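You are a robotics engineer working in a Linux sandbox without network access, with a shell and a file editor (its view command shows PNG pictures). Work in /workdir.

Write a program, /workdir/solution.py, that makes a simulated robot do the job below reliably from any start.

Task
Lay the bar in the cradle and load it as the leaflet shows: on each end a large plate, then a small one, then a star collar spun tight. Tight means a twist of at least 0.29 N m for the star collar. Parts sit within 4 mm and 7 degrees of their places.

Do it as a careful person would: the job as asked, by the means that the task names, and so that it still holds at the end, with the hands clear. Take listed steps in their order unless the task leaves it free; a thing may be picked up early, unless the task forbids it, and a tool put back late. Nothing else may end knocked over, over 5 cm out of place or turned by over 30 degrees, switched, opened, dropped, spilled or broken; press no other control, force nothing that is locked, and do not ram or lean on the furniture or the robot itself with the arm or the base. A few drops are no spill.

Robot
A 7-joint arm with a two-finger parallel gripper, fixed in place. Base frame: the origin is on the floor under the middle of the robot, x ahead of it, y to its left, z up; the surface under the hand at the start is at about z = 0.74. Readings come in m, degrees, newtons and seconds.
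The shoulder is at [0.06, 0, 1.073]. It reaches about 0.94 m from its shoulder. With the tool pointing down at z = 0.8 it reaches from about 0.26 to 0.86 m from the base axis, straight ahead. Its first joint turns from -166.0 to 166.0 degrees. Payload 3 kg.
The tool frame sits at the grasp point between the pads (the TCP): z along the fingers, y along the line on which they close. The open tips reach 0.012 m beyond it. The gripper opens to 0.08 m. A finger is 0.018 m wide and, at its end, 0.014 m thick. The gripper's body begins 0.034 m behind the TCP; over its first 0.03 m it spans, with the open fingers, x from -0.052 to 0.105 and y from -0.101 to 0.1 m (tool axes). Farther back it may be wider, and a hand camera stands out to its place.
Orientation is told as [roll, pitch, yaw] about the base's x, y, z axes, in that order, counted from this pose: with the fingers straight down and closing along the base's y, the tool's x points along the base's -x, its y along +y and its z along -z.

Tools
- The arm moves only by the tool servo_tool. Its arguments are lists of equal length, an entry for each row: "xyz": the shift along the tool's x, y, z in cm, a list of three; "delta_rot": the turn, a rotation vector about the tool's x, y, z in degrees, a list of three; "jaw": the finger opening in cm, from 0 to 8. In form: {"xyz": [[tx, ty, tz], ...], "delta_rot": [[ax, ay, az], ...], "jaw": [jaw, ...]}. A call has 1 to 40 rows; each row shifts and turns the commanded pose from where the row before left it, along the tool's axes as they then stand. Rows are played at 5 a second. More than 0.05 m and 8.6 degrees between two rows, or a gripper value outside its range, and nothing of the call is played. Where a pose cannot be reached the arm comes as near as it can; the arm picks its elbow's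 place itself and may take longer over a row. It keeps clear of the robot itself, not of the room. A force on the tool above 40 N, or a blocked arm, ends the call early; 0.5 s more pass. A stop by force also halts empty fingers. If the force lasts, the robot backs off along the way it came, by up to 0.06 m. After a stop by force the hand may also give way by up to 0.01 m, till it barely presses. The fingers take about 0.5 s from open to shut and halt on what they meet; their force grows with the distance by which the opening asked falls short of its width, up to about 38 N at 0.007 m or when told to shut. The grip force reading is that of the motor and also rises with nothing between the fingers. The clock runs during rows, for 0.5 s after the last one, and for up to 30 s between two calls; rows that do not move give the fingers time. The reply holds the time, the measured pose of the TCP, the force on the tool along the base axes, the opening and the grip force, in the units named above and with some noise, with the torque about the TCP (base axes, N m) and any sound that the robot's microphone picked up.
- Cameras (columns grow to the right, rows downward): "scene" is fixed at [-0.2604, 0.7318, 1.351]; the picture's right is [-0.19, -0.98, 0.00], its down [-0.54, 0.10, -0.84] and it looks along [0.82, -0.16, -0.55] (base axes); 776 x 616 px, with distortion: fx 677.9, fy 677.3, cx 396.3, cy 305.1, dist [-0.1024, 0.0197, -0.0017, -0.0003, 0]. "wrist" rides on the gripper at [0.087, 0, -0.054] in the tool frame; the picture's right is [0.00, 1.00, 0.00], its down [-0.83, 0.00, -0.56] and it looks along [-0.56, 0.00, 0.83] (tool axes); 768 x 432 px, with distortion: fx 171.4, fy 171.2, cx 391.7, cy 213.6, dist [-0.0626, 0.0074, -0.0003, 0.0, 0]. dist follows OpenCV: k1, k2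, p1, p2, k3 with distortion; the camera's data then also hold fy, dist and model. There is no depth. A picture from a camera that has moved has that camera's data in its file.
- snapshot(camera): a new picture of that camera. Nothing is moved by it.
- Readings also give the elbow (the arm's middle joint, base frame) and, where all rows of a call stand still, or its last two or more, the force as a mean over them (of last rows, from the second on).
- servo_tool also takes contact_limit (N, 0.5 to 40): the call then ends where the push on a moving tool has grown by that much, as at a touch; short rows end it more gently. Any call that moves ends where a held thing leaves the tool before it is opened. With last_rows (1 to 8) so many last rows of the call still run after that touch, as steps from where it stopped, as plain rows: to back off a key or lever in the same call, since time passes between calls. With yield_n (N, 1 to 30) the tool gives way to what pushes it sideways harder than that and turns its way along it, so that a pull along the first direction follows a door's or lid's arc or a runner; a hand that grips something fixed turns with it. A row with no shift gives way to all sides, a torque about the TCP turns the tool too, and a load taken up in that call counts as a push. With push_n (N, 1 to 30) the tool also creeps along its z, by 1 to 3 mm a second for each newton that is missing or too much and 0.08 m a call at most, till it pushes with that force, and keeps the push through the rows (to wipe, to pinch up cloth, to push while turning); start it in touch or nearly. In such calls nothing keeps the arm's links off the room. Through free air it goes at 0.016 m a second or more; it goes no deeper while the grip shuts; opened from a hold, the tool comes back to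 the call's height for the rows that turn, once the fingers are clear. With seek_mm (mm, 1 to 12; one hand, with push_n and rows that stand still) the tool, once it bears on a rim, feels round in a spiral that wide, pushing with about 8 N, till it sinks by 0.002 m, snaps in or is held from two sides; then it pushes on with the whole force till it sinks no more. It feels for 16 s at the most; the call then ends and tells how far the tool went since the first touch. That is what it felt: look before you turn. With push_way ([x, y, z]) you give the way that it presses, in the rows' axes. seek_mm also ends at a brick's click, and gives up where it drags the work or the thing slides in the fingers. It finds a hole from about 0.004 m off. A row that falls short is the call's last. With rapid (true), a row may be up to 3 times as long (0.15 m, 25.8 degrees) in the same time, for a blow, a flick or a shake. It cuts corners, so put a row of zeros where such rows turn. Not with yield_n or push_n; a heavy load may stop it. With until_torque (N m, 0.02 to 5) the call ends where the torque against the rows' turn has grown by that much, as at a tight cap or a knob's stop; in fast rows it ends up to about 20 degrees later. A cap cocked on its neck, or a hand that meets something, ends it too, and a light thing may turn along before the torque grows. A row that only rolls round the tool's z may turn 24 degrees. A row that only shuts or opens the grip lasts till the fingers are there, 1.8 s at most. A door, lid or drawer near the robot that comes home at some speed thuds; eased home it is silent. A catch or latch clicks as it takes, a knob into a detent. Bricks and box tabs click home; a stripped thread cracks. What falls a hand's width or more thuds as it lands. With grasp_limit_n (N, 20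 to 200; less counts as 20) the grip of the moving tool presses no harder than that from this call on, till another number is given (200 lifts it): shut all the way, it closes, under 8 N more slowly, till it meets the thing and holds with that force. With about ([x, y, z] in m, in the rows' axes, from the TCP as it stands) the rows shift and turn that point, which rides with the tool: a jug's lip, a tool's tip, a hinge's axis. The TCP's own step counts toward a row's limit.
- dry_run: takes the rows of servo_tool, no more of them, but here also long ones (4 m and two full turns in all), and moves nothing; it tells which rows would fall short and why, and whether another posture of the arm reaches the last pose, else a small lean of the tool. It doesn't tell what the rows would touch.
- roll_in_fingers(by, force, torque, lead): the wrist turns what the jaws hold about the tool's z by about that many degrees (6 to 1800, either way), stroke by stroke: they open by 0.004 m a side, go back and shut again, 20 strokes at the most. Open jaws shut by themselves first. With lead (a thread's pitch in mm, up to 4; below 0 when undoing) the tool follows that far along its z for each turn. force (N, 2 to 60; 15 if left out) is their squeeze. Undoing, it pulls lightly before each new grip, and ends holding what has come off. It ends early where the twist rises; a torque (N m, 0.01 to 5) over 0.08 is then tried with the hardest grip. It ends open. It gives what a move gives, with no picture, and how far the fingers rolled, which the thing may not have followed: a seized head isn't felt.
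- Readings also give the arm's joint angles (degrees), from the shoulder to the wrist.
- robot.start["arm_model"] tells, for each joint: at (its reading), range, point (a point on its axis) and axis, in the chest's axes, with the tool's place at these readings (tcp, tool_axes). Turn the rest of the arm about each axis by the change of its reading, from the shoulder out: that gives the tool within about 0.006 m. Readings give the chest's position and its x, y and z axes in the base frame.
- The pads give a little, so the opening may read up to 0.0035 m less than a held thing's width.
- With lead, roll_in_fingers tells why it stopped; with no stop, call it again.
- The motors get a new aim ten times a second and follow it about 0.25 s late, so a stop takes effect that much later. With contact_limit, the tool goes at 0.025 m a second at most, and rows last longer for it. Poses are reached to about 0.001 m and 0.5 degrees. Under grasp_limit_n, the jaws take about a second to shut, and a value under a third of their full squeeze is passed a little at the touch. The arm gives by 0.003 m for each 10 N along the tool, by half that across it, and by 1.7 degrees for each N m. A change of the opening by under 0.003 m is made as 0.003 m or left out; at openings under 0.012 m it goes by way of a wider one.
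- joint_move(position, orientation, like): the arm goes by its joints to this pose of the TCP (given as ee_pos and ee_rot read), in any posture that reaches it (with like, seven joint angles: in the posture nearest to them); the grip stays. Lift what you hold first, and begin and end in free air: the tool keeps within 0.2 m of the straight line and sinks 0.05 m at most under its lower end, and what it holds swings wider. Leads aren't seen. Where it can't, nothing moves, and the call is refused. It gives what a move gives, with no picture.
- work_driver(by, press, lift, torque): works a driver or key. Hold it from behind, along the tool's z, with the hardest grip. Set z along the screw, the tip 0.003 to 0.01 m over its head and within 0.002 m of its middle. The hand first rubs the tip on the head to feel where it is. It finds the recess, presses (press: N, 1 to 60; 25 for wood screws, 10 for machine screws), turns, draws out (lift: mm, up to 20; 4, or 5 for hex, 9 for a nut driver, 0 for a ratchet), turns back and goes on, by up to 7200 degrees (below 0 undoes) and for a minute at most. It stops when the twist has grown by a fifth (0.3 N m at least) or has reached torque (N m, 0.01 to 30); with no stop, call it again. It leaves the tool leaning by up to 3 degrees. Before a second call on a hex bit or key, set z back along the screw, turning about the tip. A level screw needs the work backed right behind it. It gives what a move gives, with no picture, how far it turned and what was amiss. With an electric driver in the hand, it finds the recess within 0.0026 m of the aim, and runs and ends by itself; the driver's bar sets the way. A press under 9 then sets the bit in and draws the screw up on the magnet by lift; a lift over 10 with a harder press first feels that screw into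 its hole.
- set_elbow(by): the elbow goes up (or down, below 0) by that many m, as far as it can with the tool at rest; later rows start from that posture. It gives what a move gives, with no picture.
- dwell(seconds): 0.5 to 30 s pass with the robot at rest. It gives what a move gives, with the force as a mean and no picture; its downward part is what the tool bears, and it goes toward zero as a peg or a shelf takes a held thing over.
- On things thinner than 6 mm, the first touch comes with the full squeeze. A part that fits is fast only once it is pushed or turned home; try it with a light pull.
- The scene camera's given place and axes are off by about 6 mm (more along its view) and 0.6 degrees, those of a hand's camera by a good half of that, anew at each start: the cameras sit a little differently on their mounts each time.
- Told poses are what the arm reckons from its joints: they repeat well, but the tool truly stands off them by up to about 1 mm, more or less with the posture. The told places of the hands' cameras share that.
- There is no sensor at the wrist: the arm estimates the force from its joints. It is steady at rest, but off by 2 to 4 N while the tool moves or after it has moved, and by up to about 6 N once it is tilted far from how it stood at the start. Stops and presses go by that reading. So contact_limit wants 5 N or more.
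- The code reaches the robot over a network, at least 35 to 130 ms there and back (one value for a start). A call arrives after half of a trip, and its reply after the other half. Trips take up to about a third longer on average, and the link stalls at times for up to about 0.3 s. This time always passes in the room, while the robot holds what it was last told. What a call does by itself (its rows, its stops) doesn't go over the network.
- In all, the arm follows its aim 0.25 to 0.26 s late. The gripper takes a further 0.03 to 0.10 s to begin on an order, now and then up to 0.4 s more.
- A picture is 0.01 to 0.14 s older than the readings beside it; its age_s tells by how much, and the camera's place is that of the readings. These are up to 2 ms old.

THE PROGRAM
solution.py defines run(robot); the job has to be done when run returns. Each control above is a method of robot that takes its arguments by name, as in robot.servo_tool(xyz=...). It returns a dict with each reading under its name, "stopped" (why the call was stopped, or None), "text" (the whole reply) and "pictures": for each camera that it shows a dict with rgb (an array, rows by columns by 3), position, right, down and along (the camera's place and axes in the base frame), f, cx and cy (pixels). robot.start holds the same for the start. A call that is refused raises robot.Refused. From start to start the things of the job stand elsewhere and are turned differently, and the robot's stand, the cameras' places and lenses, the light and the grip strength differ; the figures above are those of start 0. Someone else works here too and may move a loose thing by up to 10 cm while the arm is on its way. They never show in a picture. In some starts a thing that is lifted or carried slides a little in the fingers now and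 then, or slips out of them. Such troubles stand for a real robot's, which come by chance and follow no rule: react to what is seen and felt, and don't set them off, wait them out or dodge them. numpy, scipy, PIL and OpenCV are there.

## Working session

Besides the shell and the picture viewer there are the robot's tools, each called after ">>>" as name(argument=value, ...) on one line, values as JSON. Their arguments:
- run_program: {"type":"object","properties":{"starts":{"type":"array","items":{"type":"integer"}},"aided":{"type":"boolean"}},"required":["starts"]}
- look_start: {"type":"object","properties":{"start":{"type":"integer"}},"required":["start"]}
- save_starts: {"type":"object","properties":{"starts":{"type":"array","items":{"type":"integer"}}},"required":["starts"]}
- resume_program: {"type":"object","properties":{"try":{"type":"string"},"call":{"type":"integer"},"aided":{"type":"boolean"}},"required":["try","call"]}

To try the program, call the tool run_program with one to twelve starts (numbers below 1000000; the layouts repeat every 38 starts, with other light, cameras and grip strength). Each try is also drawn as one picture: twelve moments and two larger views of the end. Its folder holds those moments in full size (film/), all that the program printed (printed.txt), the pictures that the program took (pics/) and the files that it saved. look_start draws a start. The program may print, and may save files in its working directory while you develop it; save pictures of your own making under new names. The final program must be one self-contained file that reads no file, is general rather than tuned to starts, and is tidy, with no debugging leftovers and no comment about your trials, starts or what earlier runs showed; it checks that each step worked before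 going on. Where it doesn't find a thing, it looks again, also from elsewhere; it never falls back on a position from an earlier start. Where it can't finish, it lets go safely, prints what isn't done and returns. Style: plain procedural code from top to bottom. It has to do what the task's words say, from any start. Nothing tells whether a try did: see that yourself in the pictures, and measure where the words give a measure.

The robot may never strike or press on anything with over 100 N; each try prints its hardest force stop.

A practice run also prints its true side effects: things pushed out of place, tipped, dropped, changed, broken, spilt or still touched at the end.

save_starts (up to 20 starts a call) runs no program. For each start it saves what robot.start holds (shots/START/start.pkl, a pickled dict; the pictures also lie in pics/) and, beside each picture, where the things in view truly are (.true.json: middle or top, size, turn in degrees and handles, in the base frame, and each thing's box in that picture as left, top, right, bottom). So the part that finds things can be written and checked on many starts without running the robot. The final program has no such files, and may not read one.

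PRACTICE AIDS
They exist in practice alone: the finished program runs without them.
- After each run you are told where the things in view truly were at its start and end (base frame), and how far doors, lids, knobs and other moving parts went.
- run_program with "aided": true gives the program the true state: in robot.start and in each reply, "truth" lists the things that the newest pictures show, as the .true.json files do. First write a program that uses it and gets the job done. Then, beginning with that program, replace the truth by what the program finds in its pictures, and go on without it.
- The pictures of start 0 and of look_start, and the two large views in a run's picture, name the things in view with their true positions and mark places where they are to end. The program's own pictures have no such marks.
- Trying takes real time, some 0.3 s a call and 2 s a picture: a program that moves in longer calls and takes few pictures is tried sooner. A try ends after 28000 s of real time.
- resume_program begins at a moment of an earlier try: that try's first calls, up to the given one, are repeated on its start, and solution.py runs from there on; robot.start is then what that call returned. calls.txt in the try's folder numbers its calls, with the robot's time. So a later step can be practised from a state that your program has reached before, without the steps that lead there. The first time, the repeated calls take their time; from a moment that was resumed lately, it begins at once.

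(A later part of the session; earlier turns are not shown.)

```bash
cd /workdir && ls && wc -l src/*.py && cat src/a_head.py src/d_motion.py
```

```text
__pycache__
build.sh
exp.py
out
pics
runs
shots
solution.py
src
start0
tools
   94 src/a_head.py
   37 src/b_models.py
  259 src/c_vision.py
  142 src/d_motion.py
  209 src/e_scene.py
  428 src/f_job.py
   50 src/g_run.py
 1219 total
"""Lay the dumbbell bar in its cradle, load the plates and spin the star collars tight."""
from collections import namedtuple
from types import SimpleNamespace

import cv2
import numpy as np
from scipy.ndimage import gaussian_filter, map_coordinates
from scipy.optimize import least_squares
from scipy.spatial.transform import Rotation

AXIS, ACROSS, UP = np.eye(3)
SIDES = (-1, 1)
TOOL_DOWN = np.diag([-1.0, 1.0, -1.0])
SHOULDER = np.array([0.06, 0.0, 1.073])
TABLE = 0.74
BAR_HEIGHT = 0.8245
HOVER = 0.895


class Trouble(Exception):
    """A step did not work."""


# ---------------------------------------------------------------- geometry

def unit(v):
    return np.asarray(v, float) / np.linalg.norm(v)


def rotation(degrees):
    return Rotation.from_rotvec(degrees, degrees=True).as_matrix()


def turn(axis, degrees):
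    return rotation(unit(axis) * degrees)


def swing(a, b):
    """The smallest turn from direction a to direction b, as a rotation vector in degrees."""
    axis = np.cross(a, b)
    size = np.linalg.norm(axis)
    return axis / max(size, 1e-9) * np.degrees(np.arctan2(size, a @ b))


def level(degrees):
    return np.array([np.cos(np.radians(degrees)), np.sin(np.radians(degrees)), 0.0])


def heading(v):
    return np.degrees(np.arctan2(v[1], v[0]))


def wrap(degrees, period=360):
    return (degrees + period / 2) % period - period / 2


def bearing(p):
    return heading(p - SHOULDER)


def reach(p):
    return np.linalg.norm((p - SHOULDER)[..., :2], axis=-1)


def at_height(p, z):
    return np.array([p[0], p[1], z])


def pointing_down(yaw):
    """The tool's attitude with the fingers down and the camera looking toward this heading."""
    return turn(UP, yaw) @ TOOL_DOWN


def lattice(xs, ys, zs):
    return np.stack(np.meshgrid(xs, ys, zs, indexing="ij"), -1).reshape(-1, 3)


def box(x0, x1, y0, y1, z0, z1):
    return lattice((x0, x1), (y0, y1), (z0, z1))


def lathe(radius, x0, x1, bevel=0.0):
    rings = [(x0, radius - bevel), (x1, radius - bevel)] + [(x0 + bevel, radius), (x1 - bevel, radius)] * (bevel > 0)
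    return np.array([[x, *(r * level(a)[:2])] for x, r in rings for a in np.arange(0, 360, 7.5)])


def corners_of(shape):
    return np.vstack([corners for _, corners in shape])


def placed(solids, p, R=np.eye(3)):
    return [(material, p + corners @ R.T) for material, corners in solids]




# ---------------------------------------------------------------- moving
# A pose is a pair of a point and a rotation matrix. The scene maps names to things, each with its shape,
# its pose (p, R) and what it is on: a stand, the cradle, the hand, or None for the table.
# A grip is a pose of the tool in a thing's own axes, with its cost, the opening on the way in, the width
# when shut, and whether a part can go on the bar in it.
Grip = namedtuple("Grip", "cost p R opening width direct", defaults=(True,))


def tool_pose(reading):
    R = Rotation.from_euler("xyz", reading["ee_rot"], degrees=True).as_matrix() @ TOOL_DOWN
    return np.array(reading["ee_pos"]), R


def shifted(pose, by):
    return pose[0] + by, pose[1]


def move(arm, *poses, jaw=None, step=0.03, rest=0, **options):
    """Go through the poses in straight lines, then rest. False where the arm was stopped or fell short."""
    arm.jaw = arm.jaw if jaw is None else jaw
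    (p, R), rows = arm.aim, []
    for goal, attitude in poses:
        angle = np.degrees(Rotation.from_matrix(R.T @ attitude).magnitude())
        for left in range(int(max(np.linalg.norm(goal - p) / step, angle / 7.6)) + 1, 0, -1):
            shift = np.round(100 * R.T @ (goal - p) / left, 2)
            spin = np.round(Rotation.from_matrix(R.T @ attitude).as_rotvec(degrees=True) / left, 2)
            rows.append((shift.tolist(), spin.tolist()))
            p, R = p + R @ shift / 100, R @ rotation(spin)
    rows += [([0, 0, 0], [0, 0, 0])] * rest
    arm.aim = p, R
    for first in range(0, len(rows), 40):
        xyz, spins = map(list, zip(*rows[first:first + 40]))
        arm.reading = arm.robot.servo_tool(xyz=xyz, delta_rot=spins, jaw=[100 * arm.jaw] * len(xyz), **options)
        if arm.reading["stopped"] or "out of reach" in arm.reading["text"]:
            arm.aim = tool_pose(arm.reading)
            return False
    return True


def grip(arm, opening):
    move(arm, jaw=opening, rest=2)
    return arm.reading["width"]


def settle(arm, pose, **options):
    """Go to a pose in free air and take out what the readings show to be left over."""
    for _ in range(2):
        arrived = move(arm, pose, rest=1, **options)
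        arm.aim = tool_pose(arm.reading)
        if not arrived:
            return False
    return True


def shortfall(arm, pose, direction):
    return (pose[0] - tool_pose(arm.reading)[0]) @ direction


def wrist_room(pose):
    """What is left of the arm's stretch (m) at a pose, and the roll of the wrist (degrees) there."""
    p, R = pose
    x, y, z = (SHOULDER - p + 0.207 * R[:, 2]) @ R
    return 0.708 - np.hypot(z, np.hypot(x, y) - 0.088), 45 + wrap(heading((x, y)) - 45)


def fingers(opening, width):
    """The room that the fingers take as they close from the opening to the width."""
    return [box(-0.009, 0.009, s * width / 2, s * (opening / 2 + 0.014), -0.034, 0.012) for s in SIDES]


def with_load(scene, base):
    return [base] + [name for name, thing in scene.items() if thing.on == base]


def solids_of(scene, but=()):
    return [solid for name, t in scene.items() if name not in but for solid in placed(t.shape, t.p, t.R)]


def obstacles(scene, but=()):
    """Points on and between the corners of the things that are not in the hand."""
    solids = solids_of(scene, [*but, *with_load(scene, "hand")])
    points = np.vstack([np.zeros(3)] + [c + part * (np.roll(c, k, 0) - c) for _, c in solids
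                                        for k in (1, 2, len(c) // 2) for part in np.arange(0, 1, 0.15)])
    return points[np.unique(np.round(points / 0.005), axis=0, return_index=True)[1]]


def clearance(points, pose, bodies, floor=TABLE):
    """The least gap (below 0: overlap) between the points or the floor and boxes that ride with the tool."""
    p, R = pose
    local, gaps = (points - p) @ R, []
    for body in bodies:
        beyond = np.maximum(body.min(0) - local, local - body.max(0))
        gaps += [(np.linalg.norm(beyond.clip(0), axis=1) + beyond.max(1).clip(None, 0)).min(),
                 (p[2] + body @ R[2]).min() - floor]
    return min(gaps)


def choose(scene, name, grips, misses):
    """The cheapest of the grips that is in reach, clear of other things and unlike the attitudes that missed."""
    thing, points = scene[name], obstacles(scene, but=[name])

    def merit(choice):
        pose = thing.p + thing.R @ choice.p, thing.R @ choice.R
        stretch, roll = wrist_room(pose)
        fault = min(0, stretch + 0.004, (142 - abs(roll - 45)) / 1000, clearance(points, pose, HAND) - 0.006,
                    clearance(points, pose, fingers(choice.opening, choice.width)))
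        alike = sum(np.trace(R.T @ pose[1]) > 2.9 for R in misses)
        return 1e4 * fault - choice.cost - 0.02 * abs(roll - 20) - 60 * alike

    return max(grips, key=merit)


def way(start, goal):
    """Poses from one to the other, with the wrist turning the way round that its joint allows."""
    ends = []
    for p, R in (start, goal):
        lean = swing(-UP, R[:, 2])
        yaw = heading(-rotation(-lean) @ R[:, 0])
        ends.append(np.array([*p, *lean, bearing(p) + 45 + wrap(yaw - bearing(p) - 45)]))
    change = ends[1] - ends[0]
    count = int(max(np.linalg.norm(change[:3]) / 0.028, np.linalg.norm(change[3:]) / 7)) + 2
    return [(x[:3], rotation(x[3:6]) @ pointing_down(x[6])) for x in np.linspace(*ends, count)]


def travel(arm, scene, goal, jaw=None):
    """Go to a pose by the lowest way that keeps the hand and its load clear of everything."""
    half = max(arm.reading["width"], jaw or 0) / 2 + 0.02
    bodies = HAND + [box(-0.01, 0.01, -half, half, -0.034, 0.012)]
    for thing in scene.values():
        if thing.on == "hand":
            bodies += [corners for _, corners in placed(thing.shape, *arm.hold)]
    points = obstacles(scene)
    wanted = min(0.015, clearance(points, arm.aim, bodies), clearance(points, goal, bodies)) - 0.002
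    for lift in np.arange(0, 0.15, 0.02):
        poses = way(shifted(arm.aim, lift * UP), shifted(goal, lift * UP))
        if min(clearance(points, pose, bodies) for pose in poses) > max(wanted, 0.004):
            break
    if not move(arm, *poses, goal, jaw=jaw, rest=1):
        raise Trouble(arm.reading["stopped"] or "the place is out of reach")
    arm.aim = tool_pose(arm.reading)
```

```bash
cd /workdir && cat src/e_scene.py
```

```text
# ---------------------------------------------------------------- keeping track of things

def look(arm):
    view = make_view(arm.robot.snapshot(camera="wrist")["pictures"]["wrist"], arm.shift)
    half = arm.reading["width"] / 2
    fingers = [("finger", box(-0.01, 0.01, s * half, s * (half + 0.018), -0.034, 0.012)) for s in SIDES]
    view["fingers"] = placed(fingers, *tool_pose(arm.reading))
    return view


def joint_shape(scene, names):
    """The things as one shape, in the axes of the first."""
    first = scene[names[0]]
    return [solid for name in names
            for solid in placed(scene[name].shape, (scene[name].p - first.p) @ first.R, first.R.T @ scene[name].R)]


def put(scene, names, p, R):
    """Give the first thing this pose, and take the others along."""
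    origin, change = scene[names[0]].p, R @ scene[names[0]].R.T
    for name in names:
        scene[name].p = p + change @ (scene[name].p - origin)
        scene[name].R = Rotation.from_matrix(change @ scene[name].R).as_matrix()


def measure(views, scene, names, freedom, least=0.33, **options):
    """Fit things that move as one, and note their new pose if enough of their rim was seen."""
    first, others = scene[names[0]], solids_of(scene, but=[*names, "leaflet"])
    seen, p, R = best_fit(views, joint_shape(scene, names), first.p, first.R, freedom, others, **options)
    if seen > least:
        put(scene, names, p, R)
    return seen > least


def lookouts(centre):
    """Poses from which the wrist camera sees the table about a place, from three sides."""
    az = bearing(centre)
    middle = at_height(SHOULDER + level(az) * np.clip(reach(centre) - 0.12, 0.45, 0.68), 1.0)
    return [(middle + level(az + 90) * 0.1 * s, pointing_down(az + 50 * s)) for s in (-1, 0, 1)]


def look_round(arm, scene, centre):
    views = []
    for pose in lookouts(centre):
        travel(arm, scene, pose)
        views.append(look(arm))
    return views


def look_closely(arm, scene, place):
    az, views = bearing(place), []
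    for yaw in (-80, 0, 80):
        travel(arm, scene, (at_height(SHOULDER + level(az) * min(reach(place), 0.78), 0.9), pointing_down(az + yaw)))
        views.append(look(arm))
    return views


def locate(arm, scene, base, views=None, least=0.42):
    """Bring up to date the place of a thing on the table and its load. Where it has gone, look round for it."""
    names, thing = with_load(scene, base), scene[base]
    views = views or [look(arm)]
    if measure(views, scene, names, (4, 4, 0, 0, 0, 3), least, axes=np.eye(3)):
        return views
    attitudes = [turn(UP, a) @ thing.R for a in range(-60, 61, 10)]
    found = find(views, joint_shape(scene, names), thing.p, 0.14, attitudes)
    if not found:
        views = look_round(arm, scene, thing.p)
        found = find(views, joint_shape(scene, names), thing.p, 0.25, attitudes, count=6)
    if not found:
        raise Trouble(f"the {base} was not found")
    put(scene, names, *found[0][1:])
    return views


def hover(arm, scene, name, grips):
    """Hold the hand over a thing, freshly measured from there. Gives the grip and the pose in which to take it."""
    thing = scene[name]
    for least in (0.42, 0.38, 0.34, 0.3, 0.26):
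        choice = choose(scene, name, grips, arm.misses)
        above = at_height(thing.p + thing.R @ choice.p, HOVER), thing.R @ choice.R
        travel(arm, scene, above, jaw=choice.opening)
        views = locate(arm, scene, thing.on or name, least=least)
        if thing.on and not measure(views, scene, [name], (1, 3, 0, 5, 0, 2), spans=(6, 4, 3, 2, 2)):
            raise Trouble(f"the {name} is not in its place")
        if len(views) == 1 and np.linalg.norm((thing.p + thing.R @ choice.p - above[0])[:2]) < 0.015:
            return choice, (thing.p + thing.R @ choice.p, thing.R @ choice.R)
    raise Trouble(f"the {name} could not be pinned down")


def outward(scene, name):
    """The direction from the middle of the cradle to the end that a part belongs on."""
    u = scene["cradle"].R[:, 0]
    leftward = u * np.sign(u @ level(bearing(scene["cradle"].p) + 90))
    return leftward if name.startswith("left") else -leftward


def likely_places(views, scene, shape, centre, radius):
    """Places about a centre where a shape's material shows and no known thing accounts for it, best first."""
    material, steps = shape[0][0], np.arange(-radius - 0.1, radius + 0.1, 0.004)
    grid = at_height(centre, 0.762) + lattice(steps, steps, [0])
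    known = [solid for solid in solids_of(scene) if solid[0] in (material, "black")]
    votes, seen = 0, 0
    for view in views:
        free = np.ones_like(view["glints"], np.float32)
        for _, rim, _, _ in silhouettes(view, known + view["fingers"]):
            if (project(view, rim) != -1).all():
                cv2.fillConvexPoly(free, project(view, rim).astype(np.int32), 0)
        pixels = project(view, grid)
        weight = in_view(view, pixels) * sample(cv2.erode(free, np.ones((7, 7))), pixels)
        votes += weight * np.sqrt(sample(view["maps"].get(material, view["glints"]), pixels))
        seen += weight
    x, y, _ = ((grid - scene["leaflet"].p) @ scene["leaflet"].R).T
    agreed = ((votes / np.maximum(seen, 2)) ** 4 * ((abs(x) > 0.22) | (y < 0))).reshape(len(steps), -1)
    size = np.ptp(corners_of([solid for solid in shape if solid[0] == material]), axis=0).max()
    distance = np.linalg.norm((grid - centre)[:, :2], axis=1)
    score = (gaussian_filter(agreed, size / 0.016) - gaussian_filter(agreed, size / 0.004)).ravel()
    score *= np.exp(-distance / 0.4) * (distance < radius) * (reach(grid) < 0.95)
    places = []
    while score.max() > 0.04 and len(places) < 3:
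        places.append(grid[score.argmax()])
        score[np.linalg.norm(grid - places[-1], axis=1) < size] = 0
    return places


def note_pose(scene, name, p, R):
    """Note how a thing was found: on the bar, back in its slot, or loose."""
    thing, (side, _, kind) = scene[name], name.partition(" ")
    R = R @ turn(UP, 180 * (R[2, 0] < 0))
    R = max((R @ turn(AXIS, a) for a in range(0, 360, 60 if thing.shape is COLLAR else 3)), key=lambda R: R[2, 2])
    thing.p, thing.R, thing.on = p, R, None
    if kind:
        bar, stand, axis = scene["bar"], scene[f"{side} stand"], R[:, 0]
        for base, centre in (("cradle", bar.p + (p - bar.p) @ bar.R[:, 0] * bar.R[:, 0]),
                             (f"{side} stand", stand.p + stand.R @ SLOTS[kind])):
            u = scene[base].R[:, 0] * np.sign(scene[base].R[:, 0] @ axis)
            if np.linalg.norm(p - centre) < 0.005 and u @ axis > 0.97:
                thing.p, thing.R, thing.on = centre, rotation(swing(axis, u)) @ R, base
        half = corners_of(thing.shape)[:, 0].max()
        if axis @ UP > 0.98 and p[2] < TABLE + half + 0.003:
            thing.p, thing.R = at_height(p, TABLE + half), rotation(swing(axis, UP)) @ R


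def find_again(arm, scene, name):
    """Search about its last known place for a thing that has fallen or gone astray, last of all on the bar."""
    thing, cradle = scene[name], scene["cradle"]
    rest = {other: scene[other] for other in scene if other != name}
    seats = at_height(cradle.p, BAR_HEIGHT) + np.outer(np.arange(-0.02, 0.021, 0.002) + 0.09 * (name != "bar"),
                                                       outward(scene, name))
    on_bar = [(seats[10], [(seats, cradle.R)])] * int(np.linalg.norm(seats[10] - thing.p) < 0.06)
    for aside in (0, 0.2, -0.2):
        views = look_round(arm, rest, thing.p + aside * level(bearing(thing.p) + 90))
        for place, seeds in [(place, []) for place in likely_places(views, rest, thing.shape, thing.p, 0.35)] + on_bar:
            views = look_closely(arm, rest, place)
            place = (likely_places(views, rest, thing.shape, place, 0.04) + [place])[0]
            seen, p, R = any_pose(views, thing.shape, place, solids_of(rest, but=["leaflet"]), seeds)
            if seen > 0.43:
                return note_pose(scene, name, p, R)
    raise Trouble(f"the {name} was not found")


def find_leaflet(views, scene):
    """The leaflet stands behind the cradle. Its room is how far before it the table is known to reach."""
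    across = heading(scene["right stand"].p - scene["left stand"].p)
    spots = [lattice(np.arange(x, x + 0.08, 0.005), np.arange(0.06, 0.17, 0.004), [0])
             for x in np.arange(-0.24, 0.2, 0.08)]
    attitudes = [turn(UP, across + a) for a in range(-20, 21, 2)]
    _, p, R = max((best_match(views, LEAFLET, scene["cradle"].p + part @ R.T, R) for R in attitudes for part in spots),
                  key=lambda f: f[0])
    return SimpleNamespace(shape=LEAFLET, p=p, R=R, on=None, room=(p - scene["bar"].p) @ R[:, 1])


def survey(arm):
    """Find the cradle, the bar, the two stands with their parts and the leaflet, and set the wrist camera right."""
    scene, pictures = {}, dict(arm.robot.start["pictures"])
    first = pictures["wrist"]
    for attempt in range(4):
        views = [make_view(picture) for picture in pictures.values()]
        score, centre, _ = search(views, CRADLE, np.array([0.4, 0.2, TABLE]), 0.8, HEADINGS[:18], count=6)[0]
        if score > 0.28:
            break
        p = at_height(arm.aim[0], 1.1)
        travel(arm, scene, (p, pointing_down(bearing(p) + 60 * (attempt - 1))))
        pictures = {camera: arm.robot.snapshot(camera=camera)["pictures"][camera] for camera in pictures}
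    else:
        raise Trouble("the cradle was not found")
    pictures = [view["picture"] for view in look_round(arm, scene, centre)]
    arm.shift = camera_shift([first] + pictures, *tool_pose(arm.reading))
    views = [make_view(picture, arm.shift) for picture in pictures]
    loaded = LARGE + placed(SMALL, SLOTS["small plate"] - SLOTS["large plate"]) + placed(STAND, -SLOTS["large plate"])
    for aside in (-0.12, 0.12, None):
        cradles = find(views, CRADLE, centre, 0.15, HEADINGS[:18])
        bars = find(views, BAR, at_height(centre, 0.762), 0.35, HEADINGS[:18], count=6)
        stands = find(views, loaded, centre + SLOTS["large plate"][2] * UP, 0.55)[:2]
        if cradles and bars and len(stands) == 2:
            break
        if aside is None:
            raise Trouble("the cradle, the bar and both stands were not all found")
        views = look_round(arm, scene, centre + aside * level(bearing(centre) + 90))
    scene["cradle"] = SimpleNamespace(shape=CRADLE, p=cradles[0][1], R=cradles[0][2], on=None)
    scene["bar"] = SimpleNamespace(shape=BAR, p=bars[0][1], R=bars[0][2], on=None)
    for side, (_, p, R) in zip(("right", "left"), sorted(stands, key=lambda stand: bearing(stand[1]))):
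        p = p - R @ SLOTS["large plate"]
        scene[f"{side} stand"] = SimpleNamespace(shape=STAND, p=p, R=R, on=None)
        for kind, shape in (("large plate", LARGE), ("small plate", SMALL), ("collar", COLLAR)):
            scene[f"{side} {kind}"] = SimpleNamespace(shape=shape, p=p + R @ SLOTS[kind], R=R, on=f"{side} stand")
    scene["leaflet"] = find_leaflet(views, scene)
    return scene
```

```bash
cd /workdir && cat src/f_job.py
```

```text
# ---------------------------------------------------------------- the steps of the job

def check_hold(arm, name):
    if arm.reading["width"] < 0.006:
        raise Trouble(f"the {name} slipped out of the fingers")


def draw_near(arm, scene, name):
    """Where a stand's collar is all but out of reach, draw the stand a little nearer by the plate in its slot."""
    stand = scene[name]
    excess = reach(stand.p + stand.R @ SLOTS["collar"]) - 0.835
    if excess > 0.003:
        pull = -min(0.032, 0.01 + 1.2 * excess) * stand.R[:, 0]
        move(arm, shifted(arm.aim, pull), shifted(arm.aim, 0.95 * pull), step=0.004, contact_limit=20)
        put(scene, with_load(scene, name), stand.p + 0.95 * pull, stand.R)


def tilted(tilt, roll, yaw=0):
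    """A tool attitude that closes across a part's bore: tilted out of its plane with the camera's side going down,
    and rolled about its axis."""
    return turn(AXIS, roll) @ turn(UP, yaw) @ turn(ACROSS, -tilt) @ pointing_down(0)


def grips_for(thing):
    """The ways to take the bar or a part, with some more for a part that has fallen."""
    if thing.shape is BAR:
        attitudes = [(abs(lean), tilted(0, lean, yaw)) for lean in range(-24, 25, 4) for yaw in (0, 180)]
        return [Grip(lean, -(0.002 + 0.0002 * lean) * R[:, 2], R, 0.046, 0.027) for lean, R in attitudes]
    half, radius = corners_of(thing.shape).max(0)[:2]
    attitudes = [(abs(lean) + 5 * abs(tilt), turn(AXIS, lean) @ turn(ACROSS, tilt) @ pointing_down(yaw))
                 for lean in range(-45, 46, 5) for tilt in (0, -4, 4) for yaw in (-90, 90)]
    by_faces = [Grip(cost, (0.009 - radius) * R[:, 2], R, 0.036, 2 * half - 0.001) for cost, R in attitudes]
    rolls = range(0, 360, 60 if thing.shape is COLLAR else 15)
    from_face = [(100 + abs(tilt + 65) + 2000 * out, out * AXIS, tilted(tilt, roll))
                 for tilt in range(-75, -44, 10) for roll in rolls for out in (0.004, 0.0075, 0.0105)]
    if thing.shape is COLLAR:
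        attitudes = [(tilt + 4 * abs(roll), 0.0025 + 0.00035 * abs(roll), tilted(tilt, roll, yaw))
                     for tilt in (15, 20, 25) for roll in (0, -5, 5, -10, 10) for yaw in (0, 180)]
        usual = [Grip(cost, -out * R[:, 2], R, 0.07, 0.05) for cost, out, R in attitudes]
        more = ([Grip(*way, 0.068, 0.05) for way in from_face]
                + [g._replace(cost=g.cost + 200, p=0.6 * g.p, direct=False) for g in by_faces])
    elif thing.shape is SMALL:
        usual, more = by_faces, [Grip(*way, 0.08, 0.071) for way in from_face]
    else:
        attitudes = [tilted(-77, roll) for roll in rolls]
        usual, more = by_faces, [Grip(100, 0.009 * AXIS + s * 0.029 * R[:, 1], R, 0.044, 0.036, False)
                                 for R in attitudes for s in SIDES]
    return usual if thing.on else usual + more


def take(arm, scene, name, height):
    """Pick a thing up and lift its middle to this height. Tells whether it can go to its place in this grip."""
    thing = scene[name]
    choice, pose = hover(arm, scene, name, grips_for(thing))
    approach = pose[1][:, 2]
    arm.misses += [pose[1]] * (not thing.on)
    settle(arm, shifted(pose, -0.04 * approach), contact_limit=15)
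    move(arm, pose, step=0.01, rest=1, contact_limit=15)
    if shortfall(arm, pose, approach) > 0.004:
        raise Trouble(f"the fingers met something on their way to the {name}")
    p, R = tool_pose(arm.reading)
    if abs(grip(arm, 0) - choice.width) > 0.005:
        raise Trouble(f"the fingers did not close on the {name}")
    axis = thing.R[:, 0] @ R
    squared = axis * (ACROSS if abs(axis[1]) > 0.7 else 1 - ACROSS)
    arm.hold = (thing.p - p) @ R * [1, not choice.direct, 1], rotation(swing(axis, unit(squared))) @ R.T @ thing.R
    stand, thing.on = thing.on, "hand"
    if stand and name.endswith("small plate"):
        draw_near(arm, scene, stand)
    arm.taken, arm.misses = arm.aim, []
    move(arm, shifted(arm.aim, max(height - thing.p[2], 0.03) * UP), step=0.015, rest=1)
    check_hold(arm, name)
    return choice.direct


def pinched(arm):
    return abs(arm.hold[1][1, 0]) > 0.7


def on_table(scene, p):
    """How far a place lies behind the line up to which the table is known to reach."""
    leaflet = scene["leaflet"]
    return (p - leaflet.p) @ leaflet.R[:, 1] + leaflet.room


def stand_up(arm, scene, name):
    """Stand the held part on its rim, in a free place where the hand can take it the usual way."""
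    thing, points = scene[name], obstacles(scene)
    steps, choices = np.arange(-0.3, 0.31, 0.025), []
    for p in at_height(scene["cradle"].p, TABLE + corners_of(thing.shape)[:, 1].max()) + lattice(steps, steps, [0]):
        room = np.linalg.norm((points - p)[:, :2], axis=1).min()
        if room > 0.05 and 0.02 < on_table(scene, p) < scene["leaflet"].room - 0.05 and 0.45 < reach(p) < 0.76:
            for side in (0,) if pinched(arm) else (-70, -50, 50, 70):
                u = level(bearing(p) + side)
                attitude = pointing_down(heading(u) + 90) if pinched(arm) else tilted(-77, 0, heading(u) + 180)
                pose = holding(arm, p, u, attitude)
                gap = min(clearance(points, shifted(pose, by), HAND, 0) for by in (0 * u, -0.04 * pose[1][:, 2]))
                cost = np.linalg.norm(p - thing.p) - 3 * min(room, 0.09) - 20 * min(gap, wrist_room(pose)[0], 0.02)
                choices.append((cost, p, pose))
    if not choices:
        raise Trouble(f"there is no room to stand the {name} up")
    _, p, pose = min(choices, key=lambda choice: choice[0])
    travel(arm, scene, shifted(pose, 0.03 * UP))
    check_hold(arm, name)
    move(arm, shifted(pose, -0.002 * UP), step=0.005, rest=1, contact_limit=8)
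    grip(arm, arm.reading["width"] + (0.012 if pinched(arm) else 0.005))
    thing.p, thing.R, thing.on = p, pose[1] @ arm.hold[1], None
    clear = shifted(arm.aim, 0.03 * (UP if pinched(arm) else -level(heading(pose[1][:, 2]))))
    move(arm, clear, step=0.005)
    move(arm, (at_height(clear[0], HOVER), clear[1]))
    find_again(arm, scene, name)


def fetch(arm, scene, name):
    """Take a part in a grip in which it can go on the bar. Gives the tool's attitude for that."""
    for _ in range(3):
        direct, u = take(arm, scene, name, BAR_HEIGHT), outward(scene, name)
        if direct and pinched(arm):
            return pointing_down(heading(outward(scene, "left")) - 90)
        pose = min((holding(arm, scene["bar"].p + 0.128 * u, u, pointing_down(heading(u) + yaw)) for yaw in (0, 180)),
                   key=lambda pose: pose[1][:, 2] @ u)
        if direct and (pose[1][2, 2] < -0.85 or wrist_room(pose)[0] > 0):
            return pose[1]
        stand_up(arm, scene, name)
    raise Trouble(f"the {name} does not stay upright")


def line_up(arm, scene, name, goal, freedom):
    """Carry the held thing to a pose by the cradle, and from there measure both in one picture."""
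    thing = scene[name]
    for least in (0.42, 0.38, 0.34, 0.3, 0.26):
        travel(arm, scene, goal())
        p, R = tool_pose(arm.reading)
        thing.p, thing.R = p + R @ arm.hold[0], R @ arm.hold[1]
        views = [look(arm)]
        if not measure(views, scene, [name], freedom, least=0.25, shifts=[-0.006 * UP, -0.01 * UP]):
            raise Trouble(f"the {name} does not show in the hand")
        arm.hold = (thing.p - p) @ R, R.T @ thing.R
        if len(locate(arm, scene, "cradle", views, least)) == 1 and np.linalg.norm(goal()[0] - p) < 0.012:
            return
    raise Trouble("the cradle could not be pinned down")


def holding(arm, centre, u, attitude):
    """The tool pose, near this attitude, that has the held thing's middle at centre and its axis along u."""
    axis = attitude @ arm.hold[1][:, 0]
    R = rotation(swing(axis * np.sign(axis @ u), u)) @ attitude
    return centre - R @ arm.hold[0], R


def square_cradle(arm, scene):
    """Turn the cradle so that the bar will lie across the arm, with the open fingers in its notches."""
    cradle = scene["cradle"]
    for _ in range(8):
        error = wrap(bearing(cradle.p) + 96 - heading(cradle.R[:, 0]), 180)
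        if -14 < error < 8:
            return
        tip = cradle.R.T @ level(bearing(cradle.p) - 90)
        yaw = bearing(cradle.p) + 6 - error - heading(cradle.R[:, 0])
        grips = [Grip(lean, (0.088 + 0.0004 * lean) * UP, turn(tip, lean) @ pointing_down(yaw), 0.08, 0.08)
                 for lean in range(0, 17, 2)]
        _, (p, R) = hover(arm, scene, "cradle", grips)
        error = wrap(bearing(cradle.p) + 96 - heading(cradle.R[:, 0]), 180)
        lean = rotation(swing(-UP, R[:, 2]))
        lag = 7 * np.sign(error)
        poses = [(p, lean @ turn(UP, a) @ lean.T @ R) for a in np.linspace(0, error + lag, int(abs(error) / 2.2) + 4)]
        settle(arm, shifted(poses[0], 0.035 * UP))
        if move(arm, poses[0], step=0.01, contact_limit=12):
            move(arm, *poses, contact_limit=25)
            turned = heading(arm.aim[1][:, 1]) - heading(R[:, 1]) - lag
            move(arm, (p, lean @ turn(UP, turned) @ lean.T @ R), step=0.002)
            put(scene, ["cradle"], cradle.p, turn(UP, turned) @ cradle.R)
        move(arm, (at_height(p, HOVER), arm.aim[1]), rest=1)
        locate(arm, scene, "cradle")
    raise Trouble("the cradle could not be turned")


def parking_place(scene):
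    """A place for the cradle in easy reach, clear of the stands and of the table's edge."""
    start = scene["cradle"].p
    out, side = level(bearing(start)), level(bearing(start) + 90)
    slots = [scene[f"{end} stand"].p + scene[f"{end} stand"].R @ SLOTS["large plate"] for end in ("right", "left")]

    def cost(p):
        room = min(np.linalg.norm((p - slot)[:2]) for slot in slots)
        faults = [0.03 - (start - p) @ out, reach(p) - 0.68, 0.19 - room, 0.07 - on_table(scene, p)]
        return np.linalg.norm(p - start) + np.maximum(faults, 0) @ [2, 3, 5, 10]

    return min((start - 0.01 * a * out + 0.01 * b * side for a in range(13) for b in range(-5, 6)), key=cost)


def lay_bar(arm, scene, name):
    bar, cradle = scene[name], scene["cradle"]
    if bar.on != "cradle":
        square_cradle(arm, scene)
    take(arm, scene, name, 0.865)

    def over(height, miss=0.0):
        u, seat = outward(scene, "left"), at_height(cradle.p, BAR_HEIGHT)
        attitudes = [turn(u, -lean) @ pointing_down(heading(u)) for lean in range(0, 31, 5)]
        attitude = next((R for R in attitudes if wrist_room((seat, R))[0] > 0.01), attitudes[-1])
        return holding(arm, seat + miss * u + height * UP, u, attitude)

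    for miss in (0, 0, 0.002, -0.002, 0.004, -0.004):
        line_up(arm, scene, name, lambda: over(0.04), (3, 1, 2, 0, 3, 1))
        settle(arm, over(0.04, miss))
        check_hold(arm, name)
        move(arm, over(-0.001, miss), step=0.005, rest=1, contact_limit=20)
        check_hold(arm, name)
        if shortfall(arm, over(0, miss), -UP) < 0.009:
            break
        move(arm, over(0.04, miss), rest=1)
    else:
        raise Trouble("the bar did not go into the cradle")
    bar.p, bar.R, bar.on = at_height(cradle.p, BAR_HEIGHT), cradle.R, "cradle"
    p, R = tool_pose(arm.reading)
    move(arm, (p + 0.001 * UP + parking_place(scene) - cradle.p, R), step=0.008, rest=1)
    put(scene, with_load(scene, "cradle"), cradle.p + (tool_pose(arm.reading)[0] - p) * [1, 1, 0], cradle.R)
    grip(arm, 0.05)
    move(arm, (at_height(arm.aim[0], HOVER + 0.02), arm.aim[1]), rest=1)
    locate(arm, scene, "cradle")


def start_on_bar(arm, scene, name, attitude, front, inside, raised, freedom):
    """Bring the held part before its end of the bar and ease it on. Gives the tool pose with the part at inside."""
    def on_axis(distance, across=0.0, up=0.0):
        u = outward(scene, name)
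        return holding(arm, scene["bar"].p + distance * u + across * np.cross(UP, u) + up * UP, u, attitude)

    for miss in TRIES:
        line_up(arm, scene, name, lambda: on_axis(front, up=raised), freedom)
        settle(arm, on_axis(front, *miss))
        check_hold(arm, name)
        move(arm, on_axis(inside, *miss), step=0.003, rest=1)
        check_hold(arm, name)
        if shortfall(arm, on_axis(inside, *miss), -outward(scene, name)) < 0.0025:
            return on_axis(inside, *miss)
        move(arm, on_axis(front, *miss), step=0.005, rest=1)
    raise Trouble(f"the {name} did not go on the bar")


def let_go_on_bar(arm, scene, name, opening, distance):
    thing, u = scene[name], outward(scene, name)
    grip(arm, opening)
    thing.p, thing.on = scene["bar"].p + distance * u, "cradle"
    move(arm, (at_height(arm.aim[0], HOVER + 0.02), arm.aim[1]), rest=1)


def distance_out(scene, name):
    """How far from the middle of the bar a part sits."""
    return (scene[name].p - scene["bar"].p) @ outward(scene, name)


def start_plate(arm, scene, name):
    """Put a plate on the bar: a large one all the way, a small one as far as the fingers have room."""
    plate = scene[name]
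    attitude = fetch(arm, scene, name)
    freedom = (0.3, 3, 3, 0, 0.5, 0.5) if pinched(arm) else (2, 2, 2, 0, 4, 4)
    pose = start_on_bar(arm, scene, name, attitude, 0.125, 0.108, 0, freedom)
    u, stop = outward(scene, name), SEATS["large plate"] + 0.0005 if plate.shape is LARGE else 0.099
    move(arm, shifted(pose, (stop - 0.108) * u), step=0.004, rest=1, contact_limit=15)
    reached = 0.108 + (tool_pose(arm.reading)[0] - pose[0]) @ u
    plate.R = scene["cradle"].R
    let_go_on_bar(arm, scene, name, min(arm.reading["width"] + 0.007, 0.08), reached)


def load_plate(arm, scene, name):
    """Put a plate on the bar and push it home with the shut fingers."""
    plate, seat = scene[name], SEATS[name.split(" ", 1)[1]]
    half, radius = corners_of(plate.shape).max(0)[:2]
    if plate.on != "cradle":
        start_plate(arm, scene, name)
    for slack in (0.0025, 0.006, 0.006):
        if not measure(locate(arm, scene, "cradle"), scene, [name], (4, 0, 0, 0, 0, 0), least=0.18):
            raise Trouble(f"the {name} is not on the bar")
        distance = distance_out(scene, name)
        if distance < seat + slack:
            return
        u, attitude = outward(scene, name), pointing_down(heading(outward(scene, "left")) - 90)
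        home = scene["bar"].p + (seat + half + 0.0105) * u + (radius - 0.008) * UP, attitude
        behind = shifted(home, (distance - seat + 0.011) * u)
        travel(arm, scene, (at_height(behind[0], HOVER), attitude), jaw=0)
        move(arm, behind)
        move(arm, home, step=0.004, rest=1, contact_limit=15)
        move(arm, shifted(home, 0.008 * u), (at_height(home[0] + 0.008 * u, HOVER + 0.02), attitude), rest=1)
        plate.p = scene["bar"].p + seat * u
    raise Trouble(f"the {name} is not home")


def start_collar(arm, scene, name):
    """Put a collar on the bar and give it a first turn into the thread."""
    collar = scene[name]
    attitude = turn(outward(scene, name), 15) @ fetch(arm, scene, name)
    freedom = (2, 0.5, 2, 5, 4, 1) if abs(arm.hold[1][1, 1]) > 0.9 else (2, 2, 2, 5, 4, 4)
    p, R = start_on_bar(arm, scene, name, attitude, 0.128, 0.11, 0.05, freedom)
    u = outward(scene, name)
    p, centre = p - 0.007 * u, p + R @ arm.hold[0]
    move(arm, (p, R), step=0.002)
    move(arm, *[(centre + turn(-u, a) @ (p - centre), turn(-u, a) @ R) for a in range(5, 31, 5)])
    collar.R = arm.aim[1] @ arm.hold[1]
    let_go_on_bar(arm, scene, name, 0.066, 0.1054)


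def at_collar(scene, name, distance, angle, tilt=15, height=0.003):
    """The tool pose astride a collar, rolled by an angle about the bar in the sense that tightens."""
    u = outward(scene, name)
    roll = turn(-u, angle)
    return (scene["bar"].p + distance * u + roll @ UP * height,
            roll @ turn(np.cross(UP, u), tilt) @ pointing_down(heading(u) + 180))


def view_collar(arm, scene, name):
    """Measure where a collar sits on the bar and how it is turned, from above and from further out. Gives the views."""
    collar = scene[name]
    travel(arm, scene, at_collar(scene, name, 0.035, 0, tilt=0, height=0.085), jaw=0.066)
    views = locate(arm, scene, "cradle")
    travel(arm, scene, at_collar(scene, name, 0.115, 0, tilt=0, height=0.05))
    views.append(look(arm))
    R, fine = turn(UP, heading(outward(scene, name))), np.arange(-2, 3) * 0.001
    spots = scene["bar"].p + lattice(np.arange(0.09, 0.112, 0.001), fine, fine) @ R.T
    _, collar.p, collar.R = max((best_match(views, COLLAR, spots, R @ turn(AXIS, a)) for a in range(0, 60, 5)),
                                key=lambda f: f[0])
    if not measure(views, scene, [name], (2, 1, 1, 4, 0, 0), least=0.3, spans=(4, 3, 2, 2)):
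        raise Trouble(f"the {name} is not on the bar")
    return views


def flats_angle(scene, name):
    """The roll of the hand, give or take sixths of a turn, at which it meets a collar's flats."""
    lobe = scene[name].R[:, 1]
    return np.degrees(np.arctan2(-lobe[2], lobe @ np.cross(UP, outward(scene, name)))) + 30


def stroke_range(scene, name):
    """The sixth of a turn, most nearly upright, through which the arm can roll the hand about a collar."""
    away = 1 if name.startswith("right") else -1
    far = next((a for a in range(30, 0, -2) if wrist_room(at_collar(scene, name, 0.11, away * a))[0] > 0.005), 0)
    return sorted((away * far, away * (far - 60)))


def stroke_collar(arm, scene, name, ends):
    """Turn a collar on by its flats, a sixth of a turn at most at a time, in strokes that end at these angles."""
    collar, u = scene[name], outward(scene, name)
    low, _ = stroke_range(scene, name)
    flats, distance = flats_angle(scene, name), max(distance_out(scene, name), SEATS["collar"])
    move(arm, shifted(at_collar(scene, name, distance + 0.01, 0), 0.07 * UP), jaw=0.066)
    if not settle(arm, at_collar(scene, name, distance + 0.0065, 0), contact_limit=15):
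        raise Trouble(f"the fingers met something on their way to the {name}")
    for end in ends:
        angle = low + (flats - low + 1) % 60 - 1
        end = max(end, angle)
        move(arm, at_collar(scene, name, distance + 0.0065, angle))
        if not 0.043 < grip(arm, 0) < 0.054:
            raise Trouble(f"the fingers did not close on the {name}")
        distance = max(distance - PITCH * (end - angle) / 360, SEATS["collar"])
        move(arm, at_collar(scene, name, distance + 0.0065, end))
        flats = end + np.interp(arm.reading["width"], (0.0487, 0.0505, 0.052), (0, 15, 30))
        grip(arm, 0.066)
        collar.p, collar.R = scene["bar"].p + distance * u, turn(-u, flats + 30) @ turn(UP, heading(u))
    move(arm, at_collar(scene, name, distance + 0.0065, 0),
         shifted(at_collar(scene, name, distance + 0.015, 0), 0.07 * UP))


def load_collar(arm, scene, name):
    """Put a collar on the bar and spin it down its thread to the plates."""
    if scene[name].on != "cradle":
        start_collar(arm, scene, name)
    for batch in range(7):
        view_collar(arm, scene, name)
        if distance_out(scene, name) < SEATS["collar"] + 0.003 and batch >= 3:
            return
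        stroke_collar(arm, scene, name, [stroke_range(scene, name)[1]] * 14)
    raise Trouble(f"the {name} does not run down to the plates")


def wring_collar(arm, scene, name, angle, dip):
    """Pinch a lobe that dips below the hand's level against the far rim of the small plate, lean on the lobe and
    push down: one finger turns the collar while the other keeps the bar from turning along.
    Gives the least twist (N m) that this has put on the collar."""
    u = outward(scene, name)
    roll = turn(-u, angle)
    across, up = roll @ np.cross(UP, u), roll @ UP
    R = roll @ turn(UP, -9) @ turn(np.cross(UP, u), 20) @ pointing_down(heading(u) + 180)
    p = scene[name].p - 0.001 * u - 0.0055 * across + 0.009 * up
    move(arm, (p + 0.01 * u + 0.05 * up, R), (p + 0.01 * u + 0.022 * up, R), jaw=0.078)
    settle(arm, (p + 0.012 * up, R))
    move(arm, (p, R), step=0.005, rest=1)
    free, aside, lean, twist = np.array(arm.reading["force"]), 0, 0, 0
    if 0.061 < grip(arm, 0) < 0.067:
        for depth in np.arange(0.002, 0.024, 0.002):
            aside += (17 - lean) / 4500
            moved = move(arm, (p - depth * up - aside * across, R), rest=1)
            lean, push = np.array([across, up]) @ (arm.reading["force"] - free)
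            on_lobe, on_rim = (arm.reading["grip_force"] + s * lean / 2 for s in (1, -1))
            twist = max(twist, 0.025 * (push - 0.5 * on_rim) + 0.019 * np.radians(dip) * on_lobe)
            if not moved or push > 23 or np.linalg.norm(arm.reading["ee_pos"] - p) > 0.009:
                break
        move(arm, tool_pose(arm.reading), rest=1)
    grip(arm, 0.078)
    move(arm, (p + 0.01 * u + 0.05 * up, R))
    return twist


def tighten_collar(arm, scene, name):
    """Wring a collar till it has borne well over the twist asked for three times."""
    if scene[name].on == "cradle":
        view_collar(arm, scene, name)
    if scene[name].on != "cradle" or distance_out(scene, name) > SEATS["collar"] + 0.003:
        load_collar(arm, scene, name)
    stack, twists = [name.replace("collar", kind) for kind in SEATS], []
    for dip in (15, 12, 15, 9) * 2:
        low, high = stroke_range(scene, name)
        stroke_collar(arm, scene, name, [high, high, low + dip + 3])
        views = view_collar(arm, scene, name)
        for part, seat in zip(stack, SEATS.values()):
            scene[part].p = scene["bar"].p + seat * outward(scene, name)
        if not measure(views, scene, stack, (4, 2, 0, 0, 0, 0), least=0.25):
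            raise Trouble(f"the {name} and its plates do not show on the bar")
        error = wrap(flats_angle(scene, name) - low - dip, 60)
        if abs(error) < 12:
            twists.append(wring_collar(arm, scene, name, low + 30 + error, dip))
            view_collar(arm, scene, name)
        if sum(twist > 1.4 * TIGHT for twist in twists) == 3:
            return
    if sum(twist > 1.1 * TIGHT for twist in twists) < 2:
        raise Trouble(f"the {name} is not tight")
```

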